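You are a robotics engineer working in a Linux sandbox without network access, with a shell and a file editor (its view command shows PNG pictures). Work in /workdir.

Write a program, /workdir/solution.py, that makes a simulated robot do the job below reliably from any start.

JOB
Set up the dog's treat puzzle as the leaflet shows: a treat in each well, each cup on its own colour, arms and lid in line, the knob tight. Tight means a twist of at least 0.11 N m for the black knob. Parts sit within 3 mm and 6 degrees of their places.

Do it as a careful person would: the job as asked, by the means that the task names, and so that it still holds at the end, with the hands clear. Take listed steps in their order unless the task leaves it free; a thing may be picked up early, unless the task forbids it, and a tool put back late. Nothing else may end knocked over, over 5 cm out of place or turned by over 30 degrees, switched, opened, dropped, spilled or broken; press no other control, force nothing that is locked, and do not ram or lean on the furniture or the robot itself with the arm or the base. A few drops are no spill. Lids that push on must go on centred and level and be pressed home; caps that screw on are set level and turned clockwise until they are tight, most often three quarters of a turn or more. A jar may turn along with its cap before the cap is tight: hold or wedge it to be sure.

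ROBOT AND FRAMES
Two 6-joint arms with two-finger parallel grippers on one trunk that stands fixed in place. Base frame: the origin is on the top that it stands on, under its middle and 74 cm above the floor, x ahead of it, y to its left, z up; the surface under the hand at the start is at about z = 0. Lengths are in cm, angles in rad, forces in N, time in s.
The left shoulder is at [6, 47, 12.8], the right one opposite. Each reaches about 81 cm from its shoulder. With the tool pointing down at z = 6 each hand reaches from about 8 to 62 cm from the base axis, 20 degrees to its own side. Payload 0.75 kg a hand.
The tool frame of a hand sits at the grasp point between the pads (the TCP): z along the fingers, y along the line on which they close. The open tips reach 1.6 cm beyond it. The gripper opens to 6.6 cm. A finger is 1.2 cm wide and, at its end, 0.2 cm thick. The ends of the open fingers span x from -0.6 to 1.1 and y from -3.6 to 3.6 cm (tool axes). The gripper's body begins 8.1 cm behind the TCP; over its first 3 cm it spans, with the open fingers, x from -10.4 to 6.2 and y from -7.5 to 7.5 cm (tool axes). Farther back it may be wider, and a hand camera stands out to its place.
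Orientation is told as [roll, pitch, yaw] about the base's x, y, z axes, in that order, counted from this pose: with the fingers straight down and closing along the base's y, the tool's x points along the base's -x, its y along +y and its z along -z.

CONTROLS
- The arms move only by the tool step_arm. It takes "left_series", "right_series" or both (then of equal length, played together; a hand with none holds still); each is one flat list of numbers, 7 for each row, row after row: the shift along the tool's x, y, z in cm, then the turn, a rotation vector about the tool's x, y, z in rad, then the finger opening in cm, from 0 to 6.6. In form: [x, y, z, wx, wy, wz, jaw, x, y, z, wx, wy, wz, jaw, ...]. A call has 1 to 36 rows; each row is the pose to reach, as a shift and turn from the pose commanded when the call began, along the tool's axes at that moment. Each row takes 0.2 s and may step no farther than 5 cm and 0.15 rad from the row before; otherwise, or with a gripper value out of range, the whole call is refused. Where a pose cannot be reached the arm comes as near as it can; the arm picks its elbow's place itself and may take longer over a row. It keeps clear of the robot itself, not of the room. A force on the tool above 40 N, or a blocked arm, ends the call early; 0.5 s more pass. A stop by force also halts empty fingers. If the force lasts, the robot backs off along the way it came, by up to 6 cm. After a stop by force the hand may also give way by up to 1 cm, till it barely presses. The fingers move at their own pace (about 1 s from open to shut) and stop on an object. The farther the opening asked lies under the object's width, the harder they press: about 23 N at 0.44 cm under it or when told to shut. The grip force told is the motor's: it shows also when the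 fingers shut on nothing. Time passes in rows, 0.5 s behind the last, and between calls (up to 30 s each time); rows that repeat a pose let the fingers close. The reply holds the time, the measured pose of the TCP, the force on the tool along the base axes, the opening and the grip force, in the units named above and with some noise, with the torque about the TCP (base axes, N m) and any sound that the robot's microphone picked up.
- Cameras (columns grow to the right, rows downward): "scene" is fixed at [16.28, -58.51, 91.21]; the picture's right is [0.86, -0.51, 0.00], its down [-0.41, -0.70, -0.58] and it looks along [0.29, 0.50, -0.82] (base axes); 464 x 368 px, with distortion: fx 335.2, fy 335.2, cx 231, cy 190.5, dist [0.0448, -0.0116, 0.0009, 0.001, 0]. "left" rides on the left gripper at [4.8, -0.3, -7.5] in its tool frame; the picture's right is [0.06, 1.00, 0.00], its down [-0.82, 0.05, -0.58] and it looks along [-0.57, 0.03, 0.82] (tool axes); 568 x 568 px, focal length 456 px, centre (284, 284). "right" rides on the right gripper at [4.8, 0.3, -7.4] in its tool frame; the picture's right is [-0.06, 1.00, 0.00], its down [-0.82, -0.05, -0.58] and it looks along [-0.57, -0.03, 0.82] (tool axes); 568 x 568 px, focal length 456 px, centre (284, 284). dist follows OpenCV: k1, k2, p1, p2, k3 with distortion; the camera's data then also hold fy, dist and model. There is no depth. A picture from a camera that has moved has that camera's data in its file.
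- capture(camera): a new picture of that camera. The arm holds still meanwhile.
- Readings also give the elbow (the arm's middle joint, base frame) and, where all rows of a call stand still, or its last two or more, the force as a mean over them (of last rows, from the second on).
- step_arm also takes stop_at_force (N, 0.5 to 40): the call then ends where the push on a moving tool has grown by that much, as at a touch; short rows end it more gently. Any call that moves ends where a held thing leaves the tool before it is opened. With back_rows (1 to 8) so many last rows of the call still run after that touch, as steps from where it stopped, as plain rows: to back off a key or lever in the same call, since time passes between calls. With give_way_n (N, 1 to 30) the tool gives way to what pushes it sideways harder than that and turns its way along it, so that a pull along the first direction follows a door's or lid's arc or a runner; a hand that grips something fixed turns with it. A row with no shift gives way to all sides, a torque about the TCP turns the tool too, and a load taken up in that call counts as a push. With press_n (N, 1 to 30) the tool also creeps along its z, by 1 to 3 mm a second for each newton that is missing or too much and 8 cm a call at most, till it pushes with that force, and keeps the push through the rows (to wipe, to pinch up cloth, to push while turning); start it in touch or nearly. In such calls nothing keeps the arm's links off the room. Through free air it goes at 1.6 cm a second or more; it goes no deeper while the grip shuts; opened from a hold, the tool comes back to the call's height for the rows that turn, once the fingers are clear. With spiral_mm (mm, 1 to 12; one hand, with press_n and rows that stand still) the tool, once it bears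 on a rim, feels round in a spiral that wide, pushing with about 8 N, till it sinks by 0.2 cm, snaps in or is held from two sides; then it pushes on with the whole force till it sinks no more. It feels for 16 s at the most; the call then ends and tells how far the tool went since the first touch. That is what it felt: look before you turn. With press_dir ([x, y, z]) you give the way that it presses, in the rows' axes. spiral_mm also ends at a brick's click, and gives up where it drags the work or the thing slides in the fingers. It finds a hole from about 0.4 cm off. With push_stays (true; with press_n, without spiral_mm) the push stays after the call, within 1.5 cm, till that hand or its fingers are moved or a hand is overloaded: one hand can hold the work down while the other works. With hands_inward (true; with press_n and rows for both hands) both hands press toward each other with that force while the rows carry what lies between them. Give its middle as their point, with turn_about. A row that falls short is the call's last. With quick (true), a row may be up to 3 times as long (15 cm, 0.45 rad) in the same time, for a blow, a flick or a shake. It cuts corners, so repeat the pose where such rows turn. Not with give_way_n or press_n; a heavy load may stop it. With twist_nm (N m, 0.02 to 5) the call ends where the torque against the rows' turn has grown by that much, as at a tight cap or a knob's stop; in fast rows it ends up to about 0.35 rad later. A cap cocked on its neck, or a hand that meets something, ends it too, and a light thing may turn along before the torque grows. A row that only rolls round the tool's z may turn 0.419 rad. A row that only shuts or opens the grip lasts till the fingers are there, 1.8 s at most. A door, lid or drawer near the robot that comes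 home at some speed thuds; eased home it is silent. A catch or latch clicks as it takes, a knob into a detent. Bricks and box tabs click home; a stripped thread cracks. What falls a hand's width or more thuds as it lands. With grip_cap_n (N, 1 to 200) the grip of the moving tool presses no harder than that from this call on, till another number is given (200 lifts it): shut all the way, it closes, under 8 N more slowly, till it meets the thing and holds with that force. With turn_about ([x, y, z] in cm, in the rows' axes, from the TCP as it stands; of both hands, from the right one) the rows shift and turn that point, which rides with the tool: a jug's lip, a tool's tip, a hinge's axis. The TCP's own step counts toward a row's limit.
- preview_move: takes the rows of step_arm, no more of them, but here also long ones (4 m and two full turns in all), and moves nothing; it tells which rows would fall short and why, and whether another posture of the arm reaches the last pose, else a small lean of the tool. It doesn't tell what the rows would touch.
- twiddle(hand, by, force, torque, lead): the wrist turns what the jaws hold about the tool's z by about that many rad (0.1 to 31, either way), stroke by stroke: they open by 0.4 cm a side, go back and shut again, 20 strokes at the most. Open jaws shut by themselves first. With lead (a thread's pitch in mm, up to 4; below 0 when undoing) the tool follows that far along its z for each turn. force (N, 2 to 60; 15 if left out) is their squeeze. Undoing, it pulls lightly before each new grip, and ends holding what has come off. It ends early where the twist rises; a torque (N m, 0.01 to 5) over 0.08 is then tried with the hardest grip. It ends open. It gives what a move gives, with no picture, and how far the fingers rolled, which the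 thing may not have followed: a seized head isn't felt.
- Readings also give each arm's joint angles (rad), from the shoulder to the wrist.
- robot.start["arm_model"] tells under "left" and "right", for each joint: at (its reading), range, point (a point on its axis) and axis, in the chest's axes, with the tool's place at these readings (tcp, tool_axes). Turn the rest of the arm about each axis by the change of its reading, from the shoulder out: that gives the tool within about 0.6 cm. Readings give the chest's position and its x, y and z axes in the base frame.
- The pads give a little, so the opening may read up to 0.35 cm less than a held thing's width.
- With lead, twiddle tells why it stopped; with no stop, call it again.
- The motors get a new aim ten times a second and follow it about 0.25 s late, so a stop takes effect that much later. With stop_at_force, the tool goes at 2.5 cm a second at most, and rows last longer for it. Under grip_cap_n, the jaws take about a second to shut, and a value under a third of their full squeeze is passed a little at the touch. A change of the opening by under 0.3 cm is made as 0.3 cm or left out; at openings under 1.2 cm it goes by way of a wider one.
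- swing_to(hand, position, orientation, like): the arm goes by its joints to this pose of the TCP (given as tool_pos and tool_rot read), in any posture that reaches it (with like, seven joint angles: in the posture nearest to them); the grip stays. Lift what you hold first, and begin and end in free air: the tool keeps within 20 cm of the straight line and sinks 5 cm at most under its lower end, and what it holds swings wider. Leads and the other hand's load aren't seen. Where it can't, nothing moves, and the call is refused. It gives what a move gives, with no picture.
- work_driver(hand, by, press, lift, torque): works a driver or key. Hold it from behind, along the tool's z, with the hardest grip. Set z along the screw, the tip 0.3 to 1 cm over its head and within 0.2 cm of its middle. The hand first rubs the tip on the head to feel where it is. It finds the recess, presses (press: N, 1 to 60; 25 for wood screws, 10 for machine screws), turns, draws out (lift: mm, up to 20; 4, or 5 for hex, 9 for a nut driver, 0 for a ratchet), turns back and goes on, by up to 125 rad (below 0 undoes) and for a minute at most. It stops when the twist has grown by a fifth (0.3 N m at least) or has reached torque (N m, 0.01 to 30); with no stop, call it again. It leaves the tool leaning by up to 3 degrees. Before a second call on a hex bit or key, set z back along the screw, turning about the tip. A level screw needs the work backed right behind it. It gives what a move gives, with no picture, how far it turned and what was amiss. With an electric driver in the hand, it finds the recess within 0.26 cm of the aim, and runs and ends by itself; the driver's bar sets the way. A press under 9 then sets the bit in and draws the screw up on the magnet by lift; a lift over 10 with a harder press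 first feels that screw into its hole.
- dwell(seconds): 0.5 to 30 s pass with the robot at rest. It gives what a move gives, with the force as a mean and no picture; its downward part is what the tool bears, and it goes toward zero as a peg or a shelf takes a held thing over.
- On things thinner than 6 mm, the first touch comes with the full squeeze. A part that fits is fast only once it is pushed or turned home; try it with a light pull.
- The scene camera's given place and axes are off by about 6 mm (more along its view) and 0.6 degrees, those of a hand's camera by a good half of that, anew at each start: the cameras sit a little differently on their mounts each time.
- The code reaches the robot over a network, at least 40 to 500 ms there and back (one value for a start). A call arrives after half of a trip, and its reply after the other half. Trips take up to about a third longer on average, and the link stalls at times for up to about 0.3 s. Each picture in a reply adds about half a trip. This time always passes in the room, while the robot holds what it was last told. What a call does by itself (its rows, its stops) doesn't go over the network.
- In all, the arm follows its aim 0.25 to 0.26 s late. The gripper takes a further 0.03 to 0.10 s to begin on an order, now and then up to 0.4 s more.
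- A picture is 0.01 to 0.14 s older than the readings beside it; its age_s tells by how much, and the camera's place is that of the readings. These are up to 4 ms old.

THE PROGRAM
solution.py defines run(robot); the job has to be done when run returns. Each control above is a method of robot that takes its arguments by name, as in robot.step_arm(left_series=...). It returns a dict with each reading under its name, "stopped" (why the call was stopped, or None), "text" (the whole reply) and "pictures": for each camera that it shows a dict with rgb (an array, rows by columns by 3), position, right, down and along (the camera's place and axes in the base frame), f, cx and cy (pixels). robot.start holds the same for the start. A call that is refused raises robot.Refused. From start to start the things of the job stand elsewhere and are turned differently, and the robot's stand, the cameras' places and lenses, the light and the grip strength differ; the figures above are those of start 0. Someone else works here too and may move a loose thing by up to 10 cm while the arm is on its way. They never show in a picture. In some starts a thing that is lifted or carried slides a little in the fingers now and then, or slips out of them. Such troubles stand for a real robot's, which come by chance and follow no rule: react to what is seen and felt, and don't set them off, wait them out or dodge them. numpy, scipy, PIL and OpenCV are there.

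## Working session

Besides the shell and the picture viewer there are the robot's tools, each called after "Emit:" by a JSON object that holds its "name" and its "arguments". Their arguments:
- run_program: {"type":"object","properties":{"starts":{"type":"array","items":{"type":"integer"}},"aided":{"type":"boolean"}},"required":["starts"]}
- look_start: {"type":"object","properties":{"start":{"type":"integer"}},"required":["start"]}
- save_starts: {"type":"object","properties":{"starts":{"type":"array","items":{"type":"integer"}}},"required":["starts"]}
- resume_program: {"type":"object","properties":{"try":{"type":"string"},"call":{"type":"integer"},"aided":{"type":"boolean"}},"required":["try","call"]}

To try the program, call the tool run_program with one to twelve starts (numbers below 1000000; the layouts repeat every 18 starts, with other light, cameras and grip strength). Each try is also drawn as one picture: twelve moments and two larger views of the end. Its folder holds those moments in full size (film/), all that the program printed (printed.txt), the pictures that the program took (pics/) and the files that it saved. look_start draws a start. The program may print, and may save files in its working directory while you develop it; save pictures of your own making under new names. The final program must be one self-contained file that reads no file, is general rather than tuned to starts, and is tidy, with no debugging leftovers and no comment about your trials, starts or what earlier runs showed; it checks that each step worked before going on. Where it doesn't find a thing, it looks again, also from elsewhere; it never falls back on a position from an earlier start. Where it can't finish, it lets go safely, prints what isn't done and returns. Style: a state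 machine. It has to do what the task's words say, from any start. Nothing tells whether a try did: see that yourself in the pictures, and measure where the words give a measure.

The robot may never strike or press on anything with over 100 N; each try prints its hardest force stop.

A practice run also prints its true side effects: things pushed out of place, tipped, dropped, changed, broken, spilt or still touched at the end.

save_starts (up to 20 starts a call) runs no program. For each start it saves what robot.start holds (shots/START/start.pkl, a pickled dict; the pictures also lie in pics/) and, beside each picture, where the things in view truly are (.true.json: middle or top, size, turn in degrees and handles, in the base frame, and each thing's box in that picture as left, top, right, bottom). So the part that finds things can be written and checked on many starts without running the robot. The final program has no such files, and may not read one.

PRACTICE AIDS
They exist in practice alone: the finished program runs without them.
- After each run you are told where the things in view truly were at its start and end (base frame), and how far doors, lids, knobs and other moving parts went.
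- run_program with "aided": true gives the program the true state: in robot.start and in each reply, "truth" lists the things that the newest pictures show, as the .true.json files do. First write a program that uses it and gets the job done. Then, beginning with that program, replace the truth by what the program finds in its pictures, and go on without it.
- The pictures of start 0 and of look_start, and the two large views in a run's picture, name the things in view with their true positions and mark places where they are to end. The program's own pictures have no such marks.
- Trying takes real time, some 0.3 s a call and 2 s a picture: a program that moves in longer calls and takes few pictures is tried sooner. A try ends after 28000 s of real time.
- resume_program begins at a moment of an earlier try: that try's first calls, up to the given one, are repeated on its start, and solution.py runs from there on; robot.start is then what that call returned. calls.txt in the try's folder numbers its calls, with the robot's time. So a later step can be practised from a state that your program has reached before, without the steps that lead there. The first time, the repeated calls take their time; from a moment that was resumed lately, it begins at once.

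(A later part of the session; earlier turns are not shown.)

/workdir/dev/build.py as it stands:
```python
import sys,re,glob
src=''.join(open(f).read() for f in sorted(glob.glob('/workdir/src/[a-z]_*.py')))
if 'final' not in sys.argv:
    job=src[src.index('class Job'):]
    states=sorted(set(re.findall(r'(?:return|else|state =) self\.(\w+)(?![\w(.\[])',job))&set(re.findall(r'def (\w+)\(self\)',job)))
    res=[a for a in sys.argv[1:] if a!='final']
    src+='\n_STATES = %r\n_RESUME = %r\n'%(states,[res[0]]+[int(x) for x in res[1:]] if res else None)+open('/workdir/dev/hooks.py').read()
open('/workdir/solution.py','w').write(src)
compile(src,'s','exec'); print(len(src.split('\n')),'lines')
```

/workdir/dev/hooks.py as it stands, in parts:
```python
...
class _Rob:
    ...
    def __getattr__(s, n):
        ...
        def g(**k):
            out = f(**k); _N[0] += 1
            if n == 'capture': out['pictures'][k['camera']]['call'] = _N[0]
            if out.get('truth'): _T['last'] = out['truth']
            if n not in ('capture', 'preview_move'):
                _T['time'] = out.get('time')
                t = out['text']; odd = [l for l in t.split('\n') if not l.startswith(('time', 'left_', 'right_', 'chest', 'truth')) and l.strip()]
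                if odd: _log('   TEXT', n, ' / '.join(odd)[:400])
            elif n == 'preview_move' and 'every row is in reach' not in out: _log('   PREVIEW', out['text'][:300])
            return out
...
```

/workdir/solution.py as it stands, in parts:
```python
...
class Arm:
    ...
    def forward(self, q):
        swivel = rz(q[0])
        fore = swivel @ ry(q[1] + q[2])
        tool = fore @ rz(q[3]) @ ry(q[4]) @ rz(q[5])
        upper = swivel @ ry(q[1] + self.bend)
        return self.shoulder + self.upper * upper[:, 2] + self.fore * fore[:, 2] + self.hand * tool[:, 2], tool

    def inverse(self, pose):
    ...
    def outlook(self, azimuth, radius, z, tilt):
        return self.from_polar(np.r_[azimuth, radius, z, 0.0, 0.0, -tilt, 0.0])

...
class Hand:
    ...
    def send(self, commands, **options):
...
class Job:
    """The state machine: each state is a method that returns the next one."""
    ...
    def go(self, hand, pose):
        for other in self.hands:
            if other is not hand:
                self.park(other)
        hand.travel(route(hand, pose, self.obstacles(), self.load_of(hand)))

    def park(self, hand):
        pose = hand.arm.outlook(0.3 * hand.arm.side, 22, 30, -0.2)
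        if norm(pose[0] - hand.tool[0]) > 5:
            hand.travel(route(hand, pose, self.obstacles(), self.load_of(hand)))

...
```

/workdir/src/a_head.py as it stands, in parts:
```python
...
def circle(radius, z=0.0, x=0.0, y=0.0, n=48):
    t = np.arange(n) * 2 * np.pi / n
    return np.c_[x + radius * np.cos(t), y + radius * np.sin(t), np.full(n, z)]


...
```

View /workdir/runs/008_start2/film.png

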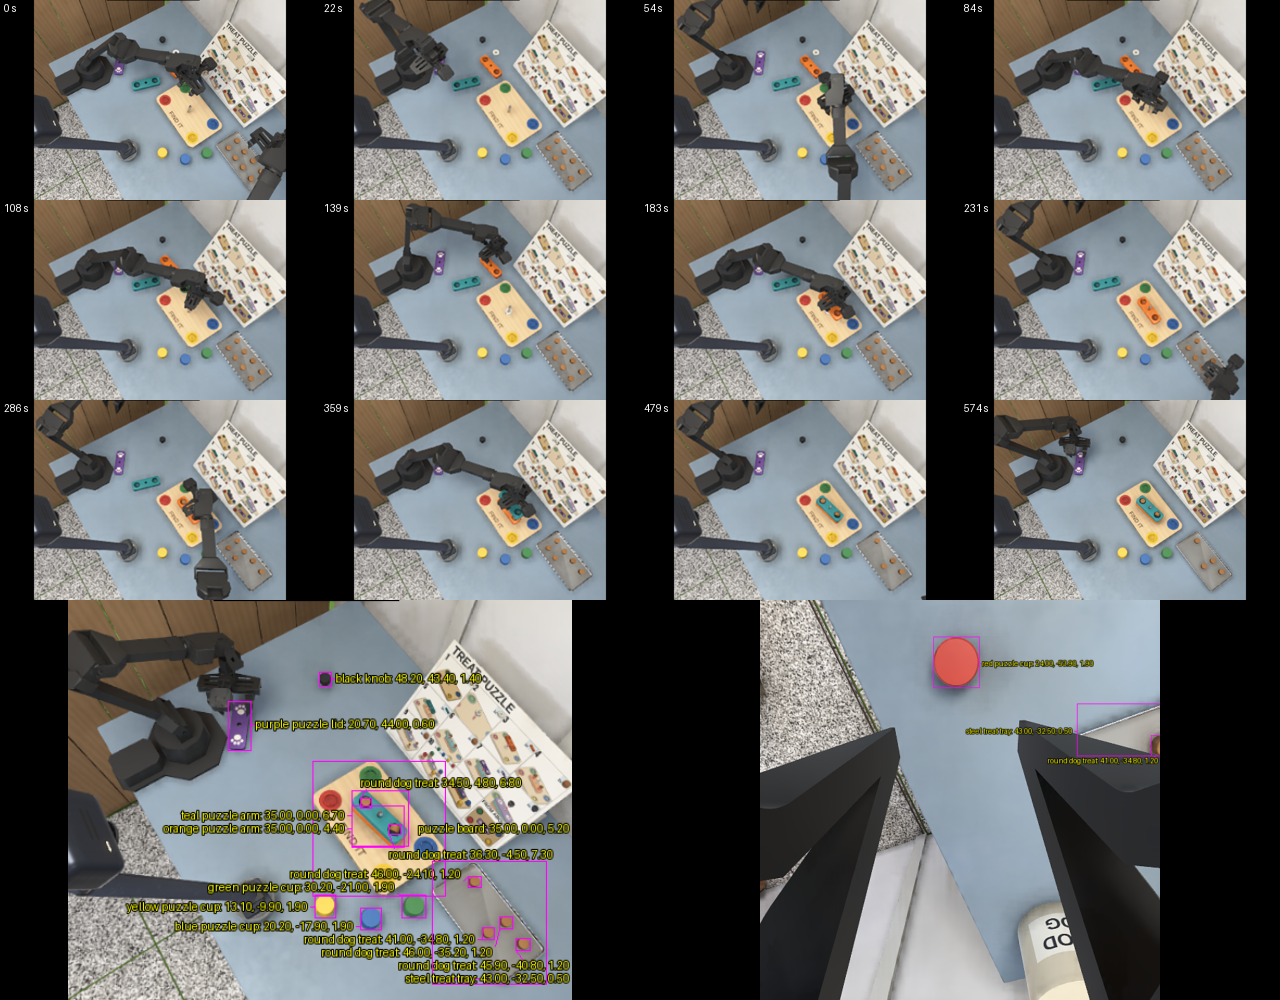

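```bash
cd /workdir && sed -i "s/if not l.startswith(('time',/if 'joints allow' not in l and not l.startswith(('time',/" dev/hooks.py; grep -v "joints allow a turn about the tool's z of: \[[-0-9., ]*\]$" runs/008_start2/log.txt | awk '$1>=94' | grep -v "NEXT_STEP\|PLAN\|CHECK\|CARRY\|GRASP\|RELEASE" | sed 's/  */ /g; s/nudge/n/; s/miss //; s/\[ /[/g' | cut -c1-200 | awk '{ if ($2=="n") printf "%s; ", $0; else print $0 }' | cut -c1-700 | head -130
```

```text
 94 n z 10.70 [-0.15 -0.06 0.2 ] ang 0.4 ;  95 n z 10.70 [0.16 -0.09 0.09] ang 0.3 ;  96 n z 10.70 [0.2 -0.14 0.02] ang 0.3 ;  97 n z 10.70 [0.01 -0.01 -0.1 ] ang 0.3 ;  97 settle n=3 [0.01 -0.01 -0.1 ] bias [1. 1. -15. -1. 9. -3.]
 98 n z 9.60 [0.02 -0.04 0.28] ang 0.5 T;  99 n z 8.30 [-0.04 0.1 -0.55] ang 0.5 T;  100 PRINT the orange arm doesn't go down
 100 RECOVER 
 103 load True seen 0.65 match 0.78 d [0. 0. 0.] [0. 0. -0.] at [0.28 0. 1.93] open 4.75
 103 board left OK seen 0.09 match 1.00 tw [0.03 0.01 0.07] [-0. -0. 0.1] slack 0.046 strain 1 [34.65 0.21] -90.0
 103 LOWER left yaw -1.57 tilt 0.00 cost 0.14 spot None
 104 n z 11.60 [-0.06 -0.18 0.17] ang 0.1 ;  105 load True seen 0.65 match 0.80 d [-0. -0. 0.] [0. -0. 0.] at [0.28 0. 1.93] open 4.75
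 105 board left OK seen 0.10 match 1.00 tw [-0.04 0.03 0.01] [-0. -0. -0.] slack 0.039 strain 0 [34.63 0.22] -90.0
 106 n z 10.70 [-0.05 -0.11 0.21] ang 0.4 ;  107 n z 10.70 [0.02 -0.19 0.23] ang 0.6 ;  108 n z 10.70 [0.06 -0.01 -0.12] ang 0.8 ;  109 n z 10.70 [-0.08 0.21 -0.56] ang 1.1 ;  110 n z 10.70 [-0.07 0.13 0.12] ang 0.9 ;  111 n z 10.70 [-0.13 -0.02 -0.07] ang 0.6 ;  112 n z 10.70 [0.03 0.11 -0.4 ] ang 1.1 ;  112 settle n=6 [0.03 0.11 -0.4 ] bias [-1. -6. -8. 0. -1. 2.]
 113 n z 9.60 [0.07 0.23 -0.22] ang 0.3 T;  114 n z 8.30 [0. 0.2 -0.63] ang 0.7 T;  115 PRINT the orange arm doesn't go down
 115 RECOVER 
 118 load True seen 0.65 match 0.78 d [0. -0. 0.] [0. 0.1 -0. ] at [0.28 0. 1.93] open 4.75
 118 board left OK seen 0.09 match 1.00 tw [0.01 -0.02 0.04] [-0. 0. 0.1] slack 0.045 strain 1 [34.63 0.2 ] -90.0
 118 LOWER left yaw -1.57 tilt 0.00 cost 0.14 spot None
 119 n z 11.60 [-0.01 -0. 0.15] ang 0.3 ;  120 load True seen 0.65 match 0.81 d [-0. -0. 0.] [0. -0. 0.] at [0.28 0. 1.93] open 4.75
 120 board left OK seen 0.10 match 1.00 tw [-0.03 0.04 -0.02] [0. -0.1 -0. ] slack 0.039 strain 0 [34.62 0.23] -90.0
 121 n z 10.70 [-0.04 -0.03 0.07] ang 0.2 ;  122 n z 10.70 [0.01 -0.04 -0.23] ang 0.3 ;  123 n z 10.70 [-0.01 0.05 -0.1 ] ang 0.3 ;  124 n z 10.70 [-0.05 0.03 -0.07] ang 0.1 ;  125 n z 10.70 [-0.1 0.14 0.29] ang 0.2 ;  126 n z 10.70 [0.03 -0.05 0.6 ] ang 0.7 ;  127 n z 10.70 [0.02 0.03 0.12] ang 0.4 ;  127 settle n=6 [0.02 0.03 0.12] bias [-1. -7. 5. 0. 3. -1.]
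 128 n z 9.60 [-0.01 -0.22 0.45] ang 0.7 T;  129 n z 8.30 [0.07 -0.05 -0.16] ang 0.3 T;  130 n z 6.80 [-0.01 -0.04 0.06] ang 0.1 T;  131 n z 5.30 [0.08 0. -0.32] ang 0.3 T;  132 n z 3.80 [0.02 -0. -0.22] ang 0.2 T;  133 n z 3.45 [0.01 -0.04 -0.27] ang 0.1 T;  134 n z 3.15 [0.03 -0.05 -0.09] ang 0.2 T;  135 jaw (6.1,) {} 6.05
 137 board left OK seen 0.45 match 1.00 tw [-0.03 -0.04 -0.02] [0.1 -0.1 0. ] slack 0.011 strain 1 [34.6 0.2] -90.0
 137 inspect orange arm seen 0.56 match 0.59 off [-0.1 -0.01 0.01] yaw 0.0
 137 LOCATE treat in the orange arm 
 137 APPROACH right yaw 0.20 tilt 0.12 cost 0.02 spot None
 143 n z 3.25 [0.02 0.02 0.18] ang 0.3 ;  145 n z 2.58 [0.09 -0. 0.08] ang 0.3 ;  145 settle n=1 [0.09 -0. 0.08] bias [8. -6. -9. -6. 9. -3.]
 146 n z 1.78 [-0.01 0.07 -0.01] ang 0.2 ;  147 n z 1.38 [-0.01 -0.03 -0.01] ang 0.3 ;  147 settle n=1 [-0.01 -0.03 -0.01] bias [8. -6. -8. -5. 7. -2.]
 148 jaw (0.0,) {'grip_cap_n': 5.0} 2.22
 150 load True seen 0.55 match 1.00 d [-0.07 -0.05 0.01] [0. -0. -0.] at [0.33 -0.05 2.41] open 2.22
 154 load False seen 0.55 match 0.45 d [0. 0. 0.] [0. 0. 0.] at [0.33 -0.05 2.41] open 2.22
 154 board right OK seen 0.16 match 1.00 tw [0.04 -0.12 -0.05] [0.1 -0.2 -0.2] slack 0.023 strain 2 [34.63 0.17] -90.0
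 154 LOWER right yaw 1.33 tilt 0.12 cost 0.45 spot None
 155 n z 6.80 [0.11 -0.11 -0.09] ang 0.8 ;  156 load False seen 0.55 match 0.45 d [0. 0. 0.] [0. 0. 0.] at [0.33 -0.05 2.41] open 2.22
 156 board right OK seen 0.13 match 1.00 tw [0.02 -0.06 0. ] [0.1 -0.1 -0.1] slack 0.028 strain 1 [34.65 0.14] -90.0
 157 n z 5.90 [0.3 0.1 0.11] ang 1.0 ;  158 n z 5.90 [-0.49 0.04 0.02] ang 0.5 ;  159 n z 5.90 [0.08 0.02 0.03] ang 0.3 ;  160 n z 5.90 [0. -0.05 0.1 ] ang 0.6 ;  161 n z 5.90 [0.02 0.12 0.35] ang 0.6 ;  162 n z 5.90 [0.09 0.07 -0.39] ang 0.3 ;  163 n z 5.90 [0.05 -0.06 -0.15] ang 0.5 ;  163 settle n=6 [0.05 -0.06 -0.15] bias [5. -1. -4. 2. 3. -1.]
 164 n z 4.97 [-0.07 -0.12 -0.24] ang 0.5 T;  165 n z 4.67 [-0.06 -0.04 -0.45] ang 0.5 T;  166 jaw (3.7,) {} 3.74
 168 board right OK seen 0.23 match 1.00 tw [-0. 0.04 -0.01] [0. -0. 0.1] slack 0.018 strain 0 [34.65 0.17] -90.0
 168 inspect treat seen 1.00 match 1.00 off [0.1 0.31 -0.1 ] yaw -13.8
 168 LOCATE treat in the orange arm 
 168 APPROACH right yaw 6.37 tilt 0.00 cost 0.22 spot None
 172 n z 3.20 [0.07 -0.31 0.28] ang 0.2 ;  174 n z 2.54 [0.05 0.01 0.2 ] ang 0.3 ;  174 settle n=1 [0.05 0.01 0.2 ] bias [2. 2. -13. -10. 13. 4.]
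 175 n z 1.74 [-0.09 -0.01 0.02] ang 0.3 ;  176 n z 1.34 [-0.02 0.02 0.04] ang 0.3 ;  176 settle n=1 [-0.02 0.02 0.04] bias [2. -1. -8. -12. 11. 9.]
 177 jaw (0.0,) {'grip_cap_n': 5.0} 2.24
 179 load True seen 0.55 match 1.00 d [-0.02 -0.04 0.02] [0. -0. -0.] at [0.23 -0.04 2.43] open 2.24
 182 load False seen 0.55 match 0.00 d [0. 0. 0.] [0. 0. 0.] at [0.23 -0.04 2.43] open 2.24
 182 board right OK seen 0.20 match 0.96 tw [0.03 0.05 0.02] [-0.1 0. -0.1] slack 0.020 strain 1 [34.68 0.18] -90.1
 182 LOWER right yaw 1.50 tilt 0.00 cost 0.19 spot None
 183 n z 6.80 [0.1 -0.07 0.54] ang 0.7 ;  184 load False seen 0.55 match 0.00 d [0. 0. 0.] [0. 0. 0.] at [0.23 -0.04 2.43] open 2.24
 184 board right OK seen 0.14 match 1.00 tw [-0.02 -0. 0.05] [-0.2 -0.1 -0.1] slack 0.058 strain 1 [34.69 0.17] -90.1
 185 n z 5.90 [0.1 -0.09 0.1 ] ang 0.7 ;  186 n z 5.90 [-0.15 0.12 0.32] ang 0.5 ;  187 n z 5.90 [0.07 0.14 0.12] ang 0.7 ;  188 n z 5.90 [-0.03 -0. 0.01] ang 0.6 ;  188 settle n=3 [-0.03 -0. 0.01] bias [1. 9. -12. -2. 6. -3.]
 189 n z 4.97 [-0. 0.03 -0.28] ang 0.6 T;  190 n z 4.67 [0.01 0.09 -0.28] ang 0.6 T;  191 jaw (3.7,) {} 3.74
 193 board right OK seen 0.33 match 1.00 tw [-0.02 0.02 0.02] [-0. -0. 0.1] slack 0.014 strain 1 [34.68 0.18] -90.0
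 193 inspect treat seen 1.00 match 1.00 off [0.11 -0. -0. ] yaw -4.2
 193 LOCATE teal arm on the post 
 193 APPROACH left yaw 5.98 tilt 0.00 cost 0.13 spot None
 199 n z 3.52 [-0.16 -0.03 0.07] ang 0.3 ;  201 n z 2.80 [0.07 0.06 0.13] ang 0.2 ;  201 settle n=1 [0.07 0.06 0.13] bias [1. -11. -6. 4. 11. -2.]
 202 n z 0.80 [0.02 -0. -0.12] ang 0.4 ;  203 n z 0.40 [-0.04 0.03 -0.06] ang 0.3 ;  203 settle n=1 [-0.04 0.03 -0.06] bias [3. -8. -5. -3. 5. 3.]
 204 jaw (0.0,) {'grip_cap_n': 20.0} 4.75
 206 load True seen 0.65 match 0.84 d [0.09 0.01 0.05] [-0. 0.3 0.3] at [0.16 0.01 1.91] open 4.75
 209 load True seen 0.65 match 0.82 d [-0.02 -0. 0.02] [-0. -0.2 0.1] at [0.14 0.01 1.93] open 4.75
 209 board left OK seen 0.09 match 1.00 tw [-0.06 0.03 0.02] [0. 0. 0.1] slack 0.047 strain 1 [34.65 0.19] -90.0
 209 LOWER left yaw -1.57 tilt 0.00 cost 0.14 spot None
 210 n z 11.60 [-0.08 -0.12 0.09] ang 0.9 ;  211 load True seen 0.65 match 0.83 d [-0.01 0. 0.01] [-0. -0.2 0. ] at [0.13 0.01 1.94] open 4.75
 211 board left OK seen 0.11 match 1.00 tw [-0.03 0.05 0.01] [-0. -0. 0.1] slack 0.038 strain 0 [34.63 0.21] -90.0
 212 n z 10.70 [0.02 -0.05 0.19] ang 0.5 ;  213 n z 10.70 [0.08 -0.01 -0.41] ang 0.3 ;  214 n z 10.70 [0.01 -0.05 0.68] ang 0.5 ;  215 n z 10.70 [0.03 -0.04 -0.48] ang 0.4 ;  216 n z 10.70 [0. 0.01 0.53] ang 0.5 ;  217 n z 10.70 [0.05 -0.06 0.45] ang 0.6 ;  218 n z 10.70 [-0.05 0.02 -0.37] ang 0.6 ;  218 settle n=6 [-0.05 0.02 -0.37] bias [5. -8. -10. -1. 4. -0.]
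 219 n z 9.60 [-0.01 0.16 -0.22] ang 0.3 T;  220 n z 8.30 [-0.02 -0.01 -0.28] ang 0.8 T;  221 n z 6.80 [-0.04 0.08 -0.65] ang 0.9 T;  222 PRINT the teal arm doesn't go down
 222 RECOVER 
 225 load True seen 0.65 match 0.81 d [0.01 -0. -0.01] [-0. 0.2 -0.1] at [0.14 0.01 1.93] open 4.75
 225 board left OK seen 0.09 match 1.00 tw [0.01 0.04 0.01] [-0.1 0. -0. ] slack 0.043 strain 0 [34.63 0.21] -90.0
 225 LOWER left yaw -1.57 tilt 0.00 cost 0.14 spot None
 226 n z 11.60 [-0. 0.23 0.61] ang 0.8 ;  227 load True seen 0.65 match 0.81 d [-0.01 0. 0.01] [-0. -0.2 0. ] at [0.13 0.02 1.93] open 4.75
 227 board left OK seen 0.10 match 1.00 tw [-0.03 0.03 0.02] [-0. -0.1 -0.1] slack 0.038 strain 0 [34.62 0.22] -90.0
 228 n z 10.70 [-0.16 -0.07 0. ] ang 0.9 ;  229 n z 10.70 [-0.09 -0.15 0.02] ang 0.8 ;  230 n z 10.70 [0.1 -0.01 0.03] ang 0.2 ;  231 n z 10.70 [0.04 0.01 -0.28] ang 0.4 ;  232 n z 10.70 [-0.04 0.09 -0.21] ang 0.4 ;  233 n z 10.70 [-0.1 0.07 -0.12] ang 0.5 ;  234 n z 10.70 [-0.05 0.13 0.31] ang 0.3 ;  234 settle n=6 [-0.05 0.13 0.31] bias [0. -21. 23. 4. -10. -11.]
 235 n z 9.60 [-0.01 0.1 -0.01] ang 0.4 T;  236 n z 8.30 [0.03 -0.04 0.03] ang 0.3 T;  237 n z 6.80 [-0.04 0.05 -0.21] ang 0.7 T;  238 n z 5.75 [-0.05 0.06 -0.25] ang 0.6 T;  239 n z 5.45 [-0.04 0.06 -0.19] ang 0.6 T;  240 jaw (6.1,) {} 6.05
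 242 board left OK seen 0.42 match 1.00 tw [-0.03 -0.04 -0.03] [0. -0.1 0. ] slack 0.012 strain 1 [34.61 0.2 ] -90.0
 242 inspect teal arm seen 0.53 match 0.85 off [-0.02 0.03 -0.02] yaw 0.2
 242 LOCATE treat in the teal arm 
 242 APPROACH right yaw 0.74 tilt 0.24 cost 0.08 spot None
 247 APPROACH right yaw 0.59 tilt 0.24 cost 0.00 spot None
 251 n z 3.24 [0.14 -0.24 -0.08] ang 0.6 ;  253 n z 2.57 [0.05 -0.24 -0.09] ang 0.5 ;  254 n z 2.57 [0.04 0.07 0.07] ang 0.3 ;  254 settle n=2 [0.04 0.07 0.07] bias [1. 9. -13. -12. 9. 5.]
 255 n z 1.77 [-0.1 -0.01 -0.05] ang 0.6 ;  256 n z 1.37 [0.04 0.03 -0.02] ang 0.3 ;  256 settle n=1 [0.04 0.03 -0.02] bias [1. 9. -11. -11. 6. 0.]
 257 jaw (0.0,) {'grip_cap_n': 5.0} 2.2
 259 load True seen 0.55 match 0.97 d [-0.06 -0.05 0.01] [0. -0. -0.] at [0.35 -0.05 2.44] open 2.2
 262 load True seen 0.55 match 1.00 d [0.01 -0. -0. ] [0. -0. -0.] at [0.36 -0.05 2.44] open 2.2
 262 board right OK seen 0.27 match 1.00 tw [-0.05 0. -0.07] [-0. -0.2 0.1] slack 0.016 strain 3 [34.61 0.21] -89.9
 262 LOWER right yaw 1.33 tilt 0.24 cost 0.07 spot None
 263 n z 9.10 [-0.28 0.23 0.02] ang 0.5 ;  264 load True seen 0.55 match 1.00 d [0.01 0. -0.03] [-0. -0. -0.] at [0.37 -0.05 2.41] open 2.2
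 264 board right OK seen 0.16 match 1.00 tw [-0.04 -0.05 -0.02] [0.1 -0.2 -0.3] slack 0.030 strain 1 [34.62 0.2 ] -90.0
 265 n z 8.20 [0.03 -0.22 -0.61] ang 1.0 ;  266 n z 8.20 [0.03 0.19 0.32] ang 0.9 ;  267 n z 8.20 [0.03 -0.16 0.09] ang 0.3 ;  268 n z 8.20 [0.04 0.26 0.12] ang 0.8 ;  269 n z 8.20 [-0.04 -0.01 -0.03] ang 0.5 ;  270 n z 8.20 [0.07 -0.12 -0.06] ang 0.2 ;  271 n z 8.20 [-0.06 0.03 -0.06] ang 0.7 ;  271 settle n=6 [-0.06 0.03 -0.06] bias [-2. 19. -10. 1. 2. -3.]
 272 n z 7.27 [0.02 -0.13 -0.3 ] ang 0.5 T;  273 n z 6.97 [0.03 -0.15 0.25] ang 0.3 T;  274 jaw (3.7,) {} 2.4
 276 board right OK seen 0.31 match 1.00 tw [-0.04 0. -0.03] [0. -0.1 -0. ] slack 0.015 strain 1 [34.61 0.21] -90.0
 276 inspect treat seen 1.00 match 0.72 off [-0. -0.34 0.22] yaw -13.7
 276 LOCATE treat in the teal arm 
 276 APPROACH right yaw 0.41 tilt 0.00 cost 0.08 spot None
 280 n z 3.17 [0.18 -0.26 0.59] ang 0.7 ;  282 n z 2.53 [0.06 -0.1 0.23] ang 0.5 ;  282 settle n=1 [0.06 -0.1 0.23] bias [2. 6. -11. -16. 8. 8.]
 283 n z 1.73 [0.05 0.14 0.06] ang 0.3 ;  284 n z 1.33 [0.03 -0.03 0.11] ang 0.2 ;  285 n z 1.33 [0.02 -0. 0.15] ang 0.2 ;  286 n z 1.33 [0.07 0.03 0.3 ] ang 0.3 ;  287 n z 1.33 [-0.11 0.01 0.19] ang 0.2 ;  288 n z 1.33 [0.21 0.08 0.1 ] ang 0.6 ;  289 n z 1.33 [-0.03 -0. 0.07] ang 0.3 ;  289 settle n=6 [-0.03 -0. 0.07] bias [1. 4. -14. -15. 9. 7.]
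 290 jaw (0.0,) {'grip_cap_n': 5.0} 2.22
 292 load True seen 0.57 match 1.00 d [0.01 -0.04 0. ] [0. -0. -0.] at [0.24 -0.04 2.46] open 2.22
 295 load True seen 0.57 match 0.97 d [0.02 0.01 -0.02] [-0. -0. -0.] at [0.26 -0.04 2.44] open 2.22
 295 board right OK seen 0.23 match 1.00 tw [0. -0.06 0.06] [0.1 0.1 0. ] slack 0.014 strain 2 [34.59 0.17] -90.0
 295 LOWER right yaw 0.98 tilt 0.00 cost 0.03 spot None
 296 n z 9.10 [-0.04 -0.19 -0.51] ang 0.8 ;  297 load True seen 0.57 match 0.91 d [0.01 -0. -0.02] [0. -0. -0.] at [0.26 -0.04 2.42] open 2.22
 297 board right OK seen 0.20 match 1.00 tw [0. -0.01 0.08] [-0.1 0.1 -0.1] slack 0.013 strain 1 [34.6 0.15] -90.0
 298 n z 8.20 [0.09 -0.1 0.03] ang 0.4 ;  299 n z 8.20 [0.09 0.13 0.15] ang 0.6 ;  300 n z 8.20 [-0.07 -0. 0.17] ang 0.1 ;  301 n z 8.20 [0.07 0.01 0.15] ang 0.3 ;  302 n z 8.20 [-0.15 0.08 0.14] ang 0.1 ;  303 n z 8.20 [0.04 0.09 0.12] ang 0.4 ;  304 n z 8.20 [0.09 -0.17 0.08] ang 0.8 ;  304 settle n=6 [0.09 -0.17 0.08] bias [-1. 7. -8. -5. 8. -3.]
 305 n z 7.27 [-0.1 0.06 -0.17] ang 0.5 T;  306 n z 6.97 [-0.17 -0.03 -0.35] ang 0.9 T;  307 jaw (3.7,) {} 3.74
 309 board right OK seen 0.30 match 1.00 tw [-0.05 -0.01 -0.04] [0.1 -0.3 0.1] slack 0.013 strain 1 [34.59 0.15] -89.9
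 309 inspect treat seen 1.00 match 0.40 off [-0.02 0.41 0.05] yaw -34.2
 309 LOCATE lid on the post 
 309 APPROACH left yaw 4.08 tilt 0.48 cost 0.58 spot None
 314 PREVIEW left hand would fall short: row 1 (row 1: the arm would meet the robot's body; short by 2.8 cm and 0.0 rad; no clear posture reaches the last pose from here; it does with the tool turned 
 314 APPROACH left yaw 4.08 tilt 0.36 cost 0.90 spot None
 316 PREVIEW left hand would fall short: row 1 (row 1: the arm would meet the robot's body; short by 4.6 cm and 0.0 rad; no clear posture reaches the last pose from here; it does with the tool turned 
 316 APPROACH left yaw 0.94 tilt 0.00 cost 1.84 spot None
 319 PREVIEW left hand would fall short: row 1 (row 1: the arm would meet the robot's body; short by 5.4 cm and 0.035 rad; no clear posture reaches the last pose from here; it does with the tool turne
 319 APPROACH left yaw 0.94 tilt -0.30 cost 0.67 spot None
 321 PREVIEW left hand would fall short: row 1 (row 1: the arm would meet the robot's body; short by 3.2 cm and 0.017 rad; no clear posture reaches the last pose from here; it does with the tool turne
 321 APPROACH left yaw 4.08 tilt 0.60 cost 0.51 spot None
 327 n z 2.63 [0.12 0.1 -1.97] ang 0.8 ;  329 n z 1.91 [0.12 0.09 -2.68] ang 0.7 ;  330 n z 1.91 [0.13 0.1 -2.69] ang 0.7 ;  331 n z 1.91 [0.14 0.1 -2.68] ang 0.7 ;  332 n z 1.91 [0.15 0.11 -2.67] ang 0.7 ;  333 n z 1.91 [0.15 0.09 -2.68] ang 0.7 ;  334 n z 1.91 [0.16 0.1 -2.67] ang 0.7 ;  334 settle n=6 [0.16 0.1 -2.67] bias [0. 0. 0. 0. 0. 0.]
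 335 n z 0.81 [0.17 0.1 -3.77] ang 0.7 ;  336 n z 0.41 [0.17 0.12 -4.16] ang 0.7 ;  337 n z 0.41 [0.18 0.12 -4.16] ang 0.7 ;  338 n z 0.41 [0.19 0.13 -4.15] ang 0.7 ;  339 n z 0.41 [0.19 0.13 -4.15] ang 0.7 ;  340 n z 0.41 [0.2 0.13 -4.15] ang 0.7 ;  341 n z 0.41 [0.2 0.14 -4.14] ang 0.7 ;  341 settle n=6 [0.2 0.14 -4.14] bias [0. 0. 0. 0. 0. 0.]
 342 jaw (0.0,) {'grip_cap_n': 20.0} 0.0
 342 PRINT the fingers missed the lid
 342 RECOVER 
 343 jaw (6.1,) {} 6.09
 344 LOCATE lid on the post 
 344 APPROACH left yaw 4.07 tilt 0.60 cost 0.51 spot None
 346 PREVIEW left hand would fall short: row 1 (row 1: the arm would meet the robot's body; short by 3.6 cm and 0.0 rad; no clear posture reaches the last pose from here; it does with the tool turned 
 346 APPROACH left yaw 0.93 tilt -0.15 cost 1.66 spot None
 350 PREVIEW left hand would fall short: row 1 (row 1: the arm would meet the robot's body; short by 5.0 cm and 0.0 rad; no clear posture reaches the last pose from here; it does with the tool turned 
 350 APPROACH left yaw 4.07 tilt 0.24 cost 2.02 spot None
 354 PREVIEW left hand would fall short: row 1 (row 1: the arm would meet the robot's body; short by 5.3 cm and 0.0 rad; no clear posture reaches the last pose from here; it does with the tool turned 
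 354 PRINT Not done: no hand can take the lid
```

```bash
cd /workdir && grep PREVIEW runs/008_start2/log.txt | cut -c150-420 | head -4; cat > dev/exp1.py <<'E'

import pickle
def run(robot):
    job=Job(robot); out=[]
    for h in job.hands: job.park(h)
    for h in job.hands:
        def raw(dq,rows=1,hold=0,tag=''):
            a=h.arm.inverse(h.command); cmds=[h.arm.forward(a+dq*(i+1)/rows) for i in range(rows)]; cmds+=cmds[-1:]*hold
            h.send(cmds); out.append((h.name,tag,a+dq,h.joints))
        for r in (54,36) if h.name=='left' else (54,):
            job.go(h,h.arm.outlook(-0.9*h.arm.side,r,15,0.0))
            s=np.array([1,1,-1,1,1,1.])
            for step,n,rows in ((.003,13,1),(-.003,16,1),(.01,6,1),(-.01,6,1),(.03,2,3),(-.03,2,3),(.03,2,1),(-.03,2,1)):
                for i in range(n): raw(s*step,rows,0,'%d %g %d'%(r,step,rows))
        job.park(h)
    pickle.dump(out,open('log.pkl','wb'))
E
python3 dev/build.py final; cat dev/exp1.py >> solution.py
```

```text
the last pose from here; it does with the tool turned by [0.14, 0.192, -0.122] rad about the base axes)
the last pose from here; it does with the tool turned by [0.14, 0.192, -0.087] rad about the base axes)
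s the last pose from here; it does with the tool turned by [-0.087, 0.524, -0.017] rad about the base axes)
s the last pose from here; it does with the tool turned by [-0.209, 0.157, 0.0] rad about the base axes)
1450 lines
```

Emit:
{"name": "run_program", "arguments": {"starts": [2,4], "aided": true}}

```text
start 2: the program ran to its end; ended at 202 s after 158 calls; force stops 0; side effects: none; picture: runs/009_start2/film.png
truly, at the start (base frame, cm): puzzle board middle [35.0, 0.0, 5.2], turned -90.0 degrees; yellow puzzle cup middle [13.1, -9.9, 1.9], turned -77.0 degrees; blue puzzle cup middle [20.2, -17.9, 1.9], turned 120.0 degrees; green puzzle cup middle [30.2, -21.0, 1.9], turned 87.0 degrees; white spacer middle [50.2, 32.7, 0.5], turned -5.0 degrees; orange puzzle arm middle [42.5, 26.6, 1.2], turned -85.0 degrees; teal puzzle arm middle [25.9, 25.2, 1.2], turned 162.0 degrees; purple puzzle lid middle [20.7, 44.0, 0.6], turned 54.0 degrees; round dog treat middle [40.5, -24.6, 1.2], turned -90.0 degrees; round dog treat middle [40.2, -29.8, 1.2], turned -90.0 degrees; round dog treat middle [40.2, -34.9, 1.2], turned -90.0 degrees; round dog treat middle [40.0, -40.5, 1.2], turned -90.0 degrees; round dog treat middle [46.0, -24.1, 1.2], turned -90.0 degrees; round dog treat middle [45.5, -29.9, 1.2], turned -90.0 degrees; round dog treat middle [46.0, -35.2, 1.2], turned -90.0 degrees; round dog treat middle [45.9, -40.8, 1.2], turned -90.0 degrees
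truly, at the end (base frame, cm): puzzle board middle [28.5, 2.0, 5.2], turned -90.0 degrees; red puzzle cup middle [24.0, -53.9, 1.9], turned 122.0 degrees; yellow puzzle cup middle [13.1, -9.9, 1.9], turned -77.0 degrees; blue puzzle cup middle [20.2, -17.9, 1.9], turned 120.0 degrees; green puzzle cup middle [30.2, -21.0, 1.9], turned 87.0 degrees; white spacer middle [50.2, 32.7, 0.5], turned -5.0 degrees; orange puzzle arm middle [42.5, 26.6, 1.2], turned -85.0 degrees; teal puzzle arm middle [25.9, 25.2, 1.2], turned 162.0 degrees; purple puzzle lid middle [20.7, 44.0, 0.6], turned 54.0 degrees; round dog treat middle [40.5, -24.6, 1.2], turned -90.0 degrees; round dog treat middle [40.2, -29.8, 1.2], turned -90.0 degrees; round dog treat middle [40.2, -34.9, 1.2], turned -90.0 degrees; round dog treat middle [40.0, -40.5, 1.2], turned -90.0 degrees; round dog treat middle [46.0, -24.1, 1.2], turned -90.0 degrees; round dog treat middle [45.5, -29.9, 1.2], turned -90.0 degrees; round dog treat middle [46.0, -35.2, 1.2], turned -90.0 degrees

start 4: the program ran to its end; ended at 193 s after 157 calls; force stops 0; side effects: none; picture: runs/009_start4/film.png
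truly, at the start (base frame, cm): puzzle board middle [34.2, -3.1, 5.2], turned 5.0 degrees; red puzzle cup middle [34.6, -54.2, 1.9], turned 28.0 degrees; yellow puzzle cup middle [27.9, -24.0, 1.9], turned -69.0 degrees; blue puzzle cup middle [57.6, -29.8, 1.9], turned -129.0 degrees; green puzzle cup middle [15.4, -34.1, 1.9], turned -140.0 degrees; white spacer middle [28.6, 31.2, 0.5], turned 113.0 degrees; orange puzzle arm middle [30.3, 18.6, 1.2], turned -97.0 degrees; teal puzzle arm middle [34.7, 49.4, 1.2], turned 38.0 degrees; purple puzzle lid middle [50.8, 37.5, 0.6], turned 121.0 degrees; round dog treat middle [39.0, -28.4, 1.2], turned -82.0 degrees; round dog treat middle [39.4, -33.6, 1.2], turned -82.0 degrees; round dog treat middle [40.2, -38.7, 1.2], turned -82.0 degrees; round dog treat middle [40.8, -44.3, 1.2], turned -82.0 degrees; round dog treat middle [44.3, -27.2, 1.2], turned -82.0 degrees; round dog treat middle [44.7, -33.0, 1.2], turned -82.0 degrees; round dog treat middle [45.9, -38.1, 1.2], turned -82.0 degrees
truly, at the end (base frame, cm): puzzle board middle [34.2, -3.1, 5.2], turned 5.0 degrees; red puzzle cup middle [34.6, -54.2, 1.9], turned 28.0 degrees; yellow puzzle cup middle [27.9, -24.0, 1.9], turned -69.0 degrees; blue puzzle cup middle [57.6, -29.8, 1.9], turned -129.0 degrees; white spacer middle [28.6, 31.2, 0.5], turned 113.0 degrees; orange puzzle arm middle [30.3, 18.6, 1.2], turned -97.0 degrees; teal puzzle arm middle [34.7, 49.4, 1.2], turned 38.0 degrees; purple puzzle lid middle [50.8, 37.5, 0.6], turned 121.0 degrees; round dog treat middle [39.0, -28.4, 1.2], turned -82.0 degrees; round dog treat middle [40.2, -38.7, 1.2], turned -82.0 degrees; round dog treat middle [40.8, -44.3, 1.2], turned -82.0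 degrees; round dog treat middle [44.3, -27.2, 1.2], turned -82.0 degrees; round dog treat middle [44.7, -33.0, 1.2], turned -82.0 degrees; black knob middle [35.3, 33.2, 1.4], turned -78.0 degrees; steel treat tray middle [42.6, -35.9, 0.5], turned -82.0 degrees; dog treat tin middle [65.0, -54.0, 6.5], turned -115.0 degrees
```

```bash
cd /workdir && cat > dev/pl.py <<'E'
import pickle,numpy as np,cv2,sys
cols=[]
for run in sys.argv[1:]:
    O=pickle.load(open(f'runs/{run}/log.pkl','rb'))
    for k in range(0,len(O),49):
        o=O[k:k+49]; lag=np.array([a-q for _,_,a,q in o])*1000; im=np.full((6*170,330,3),255,np.uint8)
        for j in range(6):
            c=(lag[:,j].max()+lag[:,j].min())/2
            for g in range(-40,41,5):
                y=int(j*170+85-(g-c)*5.5)
                if j*170<y<(j+1)*170: cv2.line(im,(0,y),(330,y),(215,215,215) if g else (150,150,150),1); cv2.putText(im,str(g),(0,y),0,.33,(0,0,0))
            pts=[(int(25+i*6.2),int(j*170+85-(l-c)*5.5)) for i,l in enumerate(lag[:,j])]
            cv2.polylines(im,[np.array(pts)],False,(120,120,120),1)
            for p,e in zip(pts,o): cv2.circle(im,p,2,(0,0,255) if float(e[1].split()[1])>0 else (255,0,0),-1)
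            cv2.line(im,(0,j*170),(330,j*170),(0,0,0),1)
        cv2.putText(im,run[4:]+' '+o[0][0]+' '+o[0][1][:2],(100,12),0,.45,(0,0,0)); cols.append(im)
cv2.imwrite('dev/v.png',np.hstack(cols))
E
python3 dev/pl.py 009_start2 009_start4
```

```text
(no output)
```

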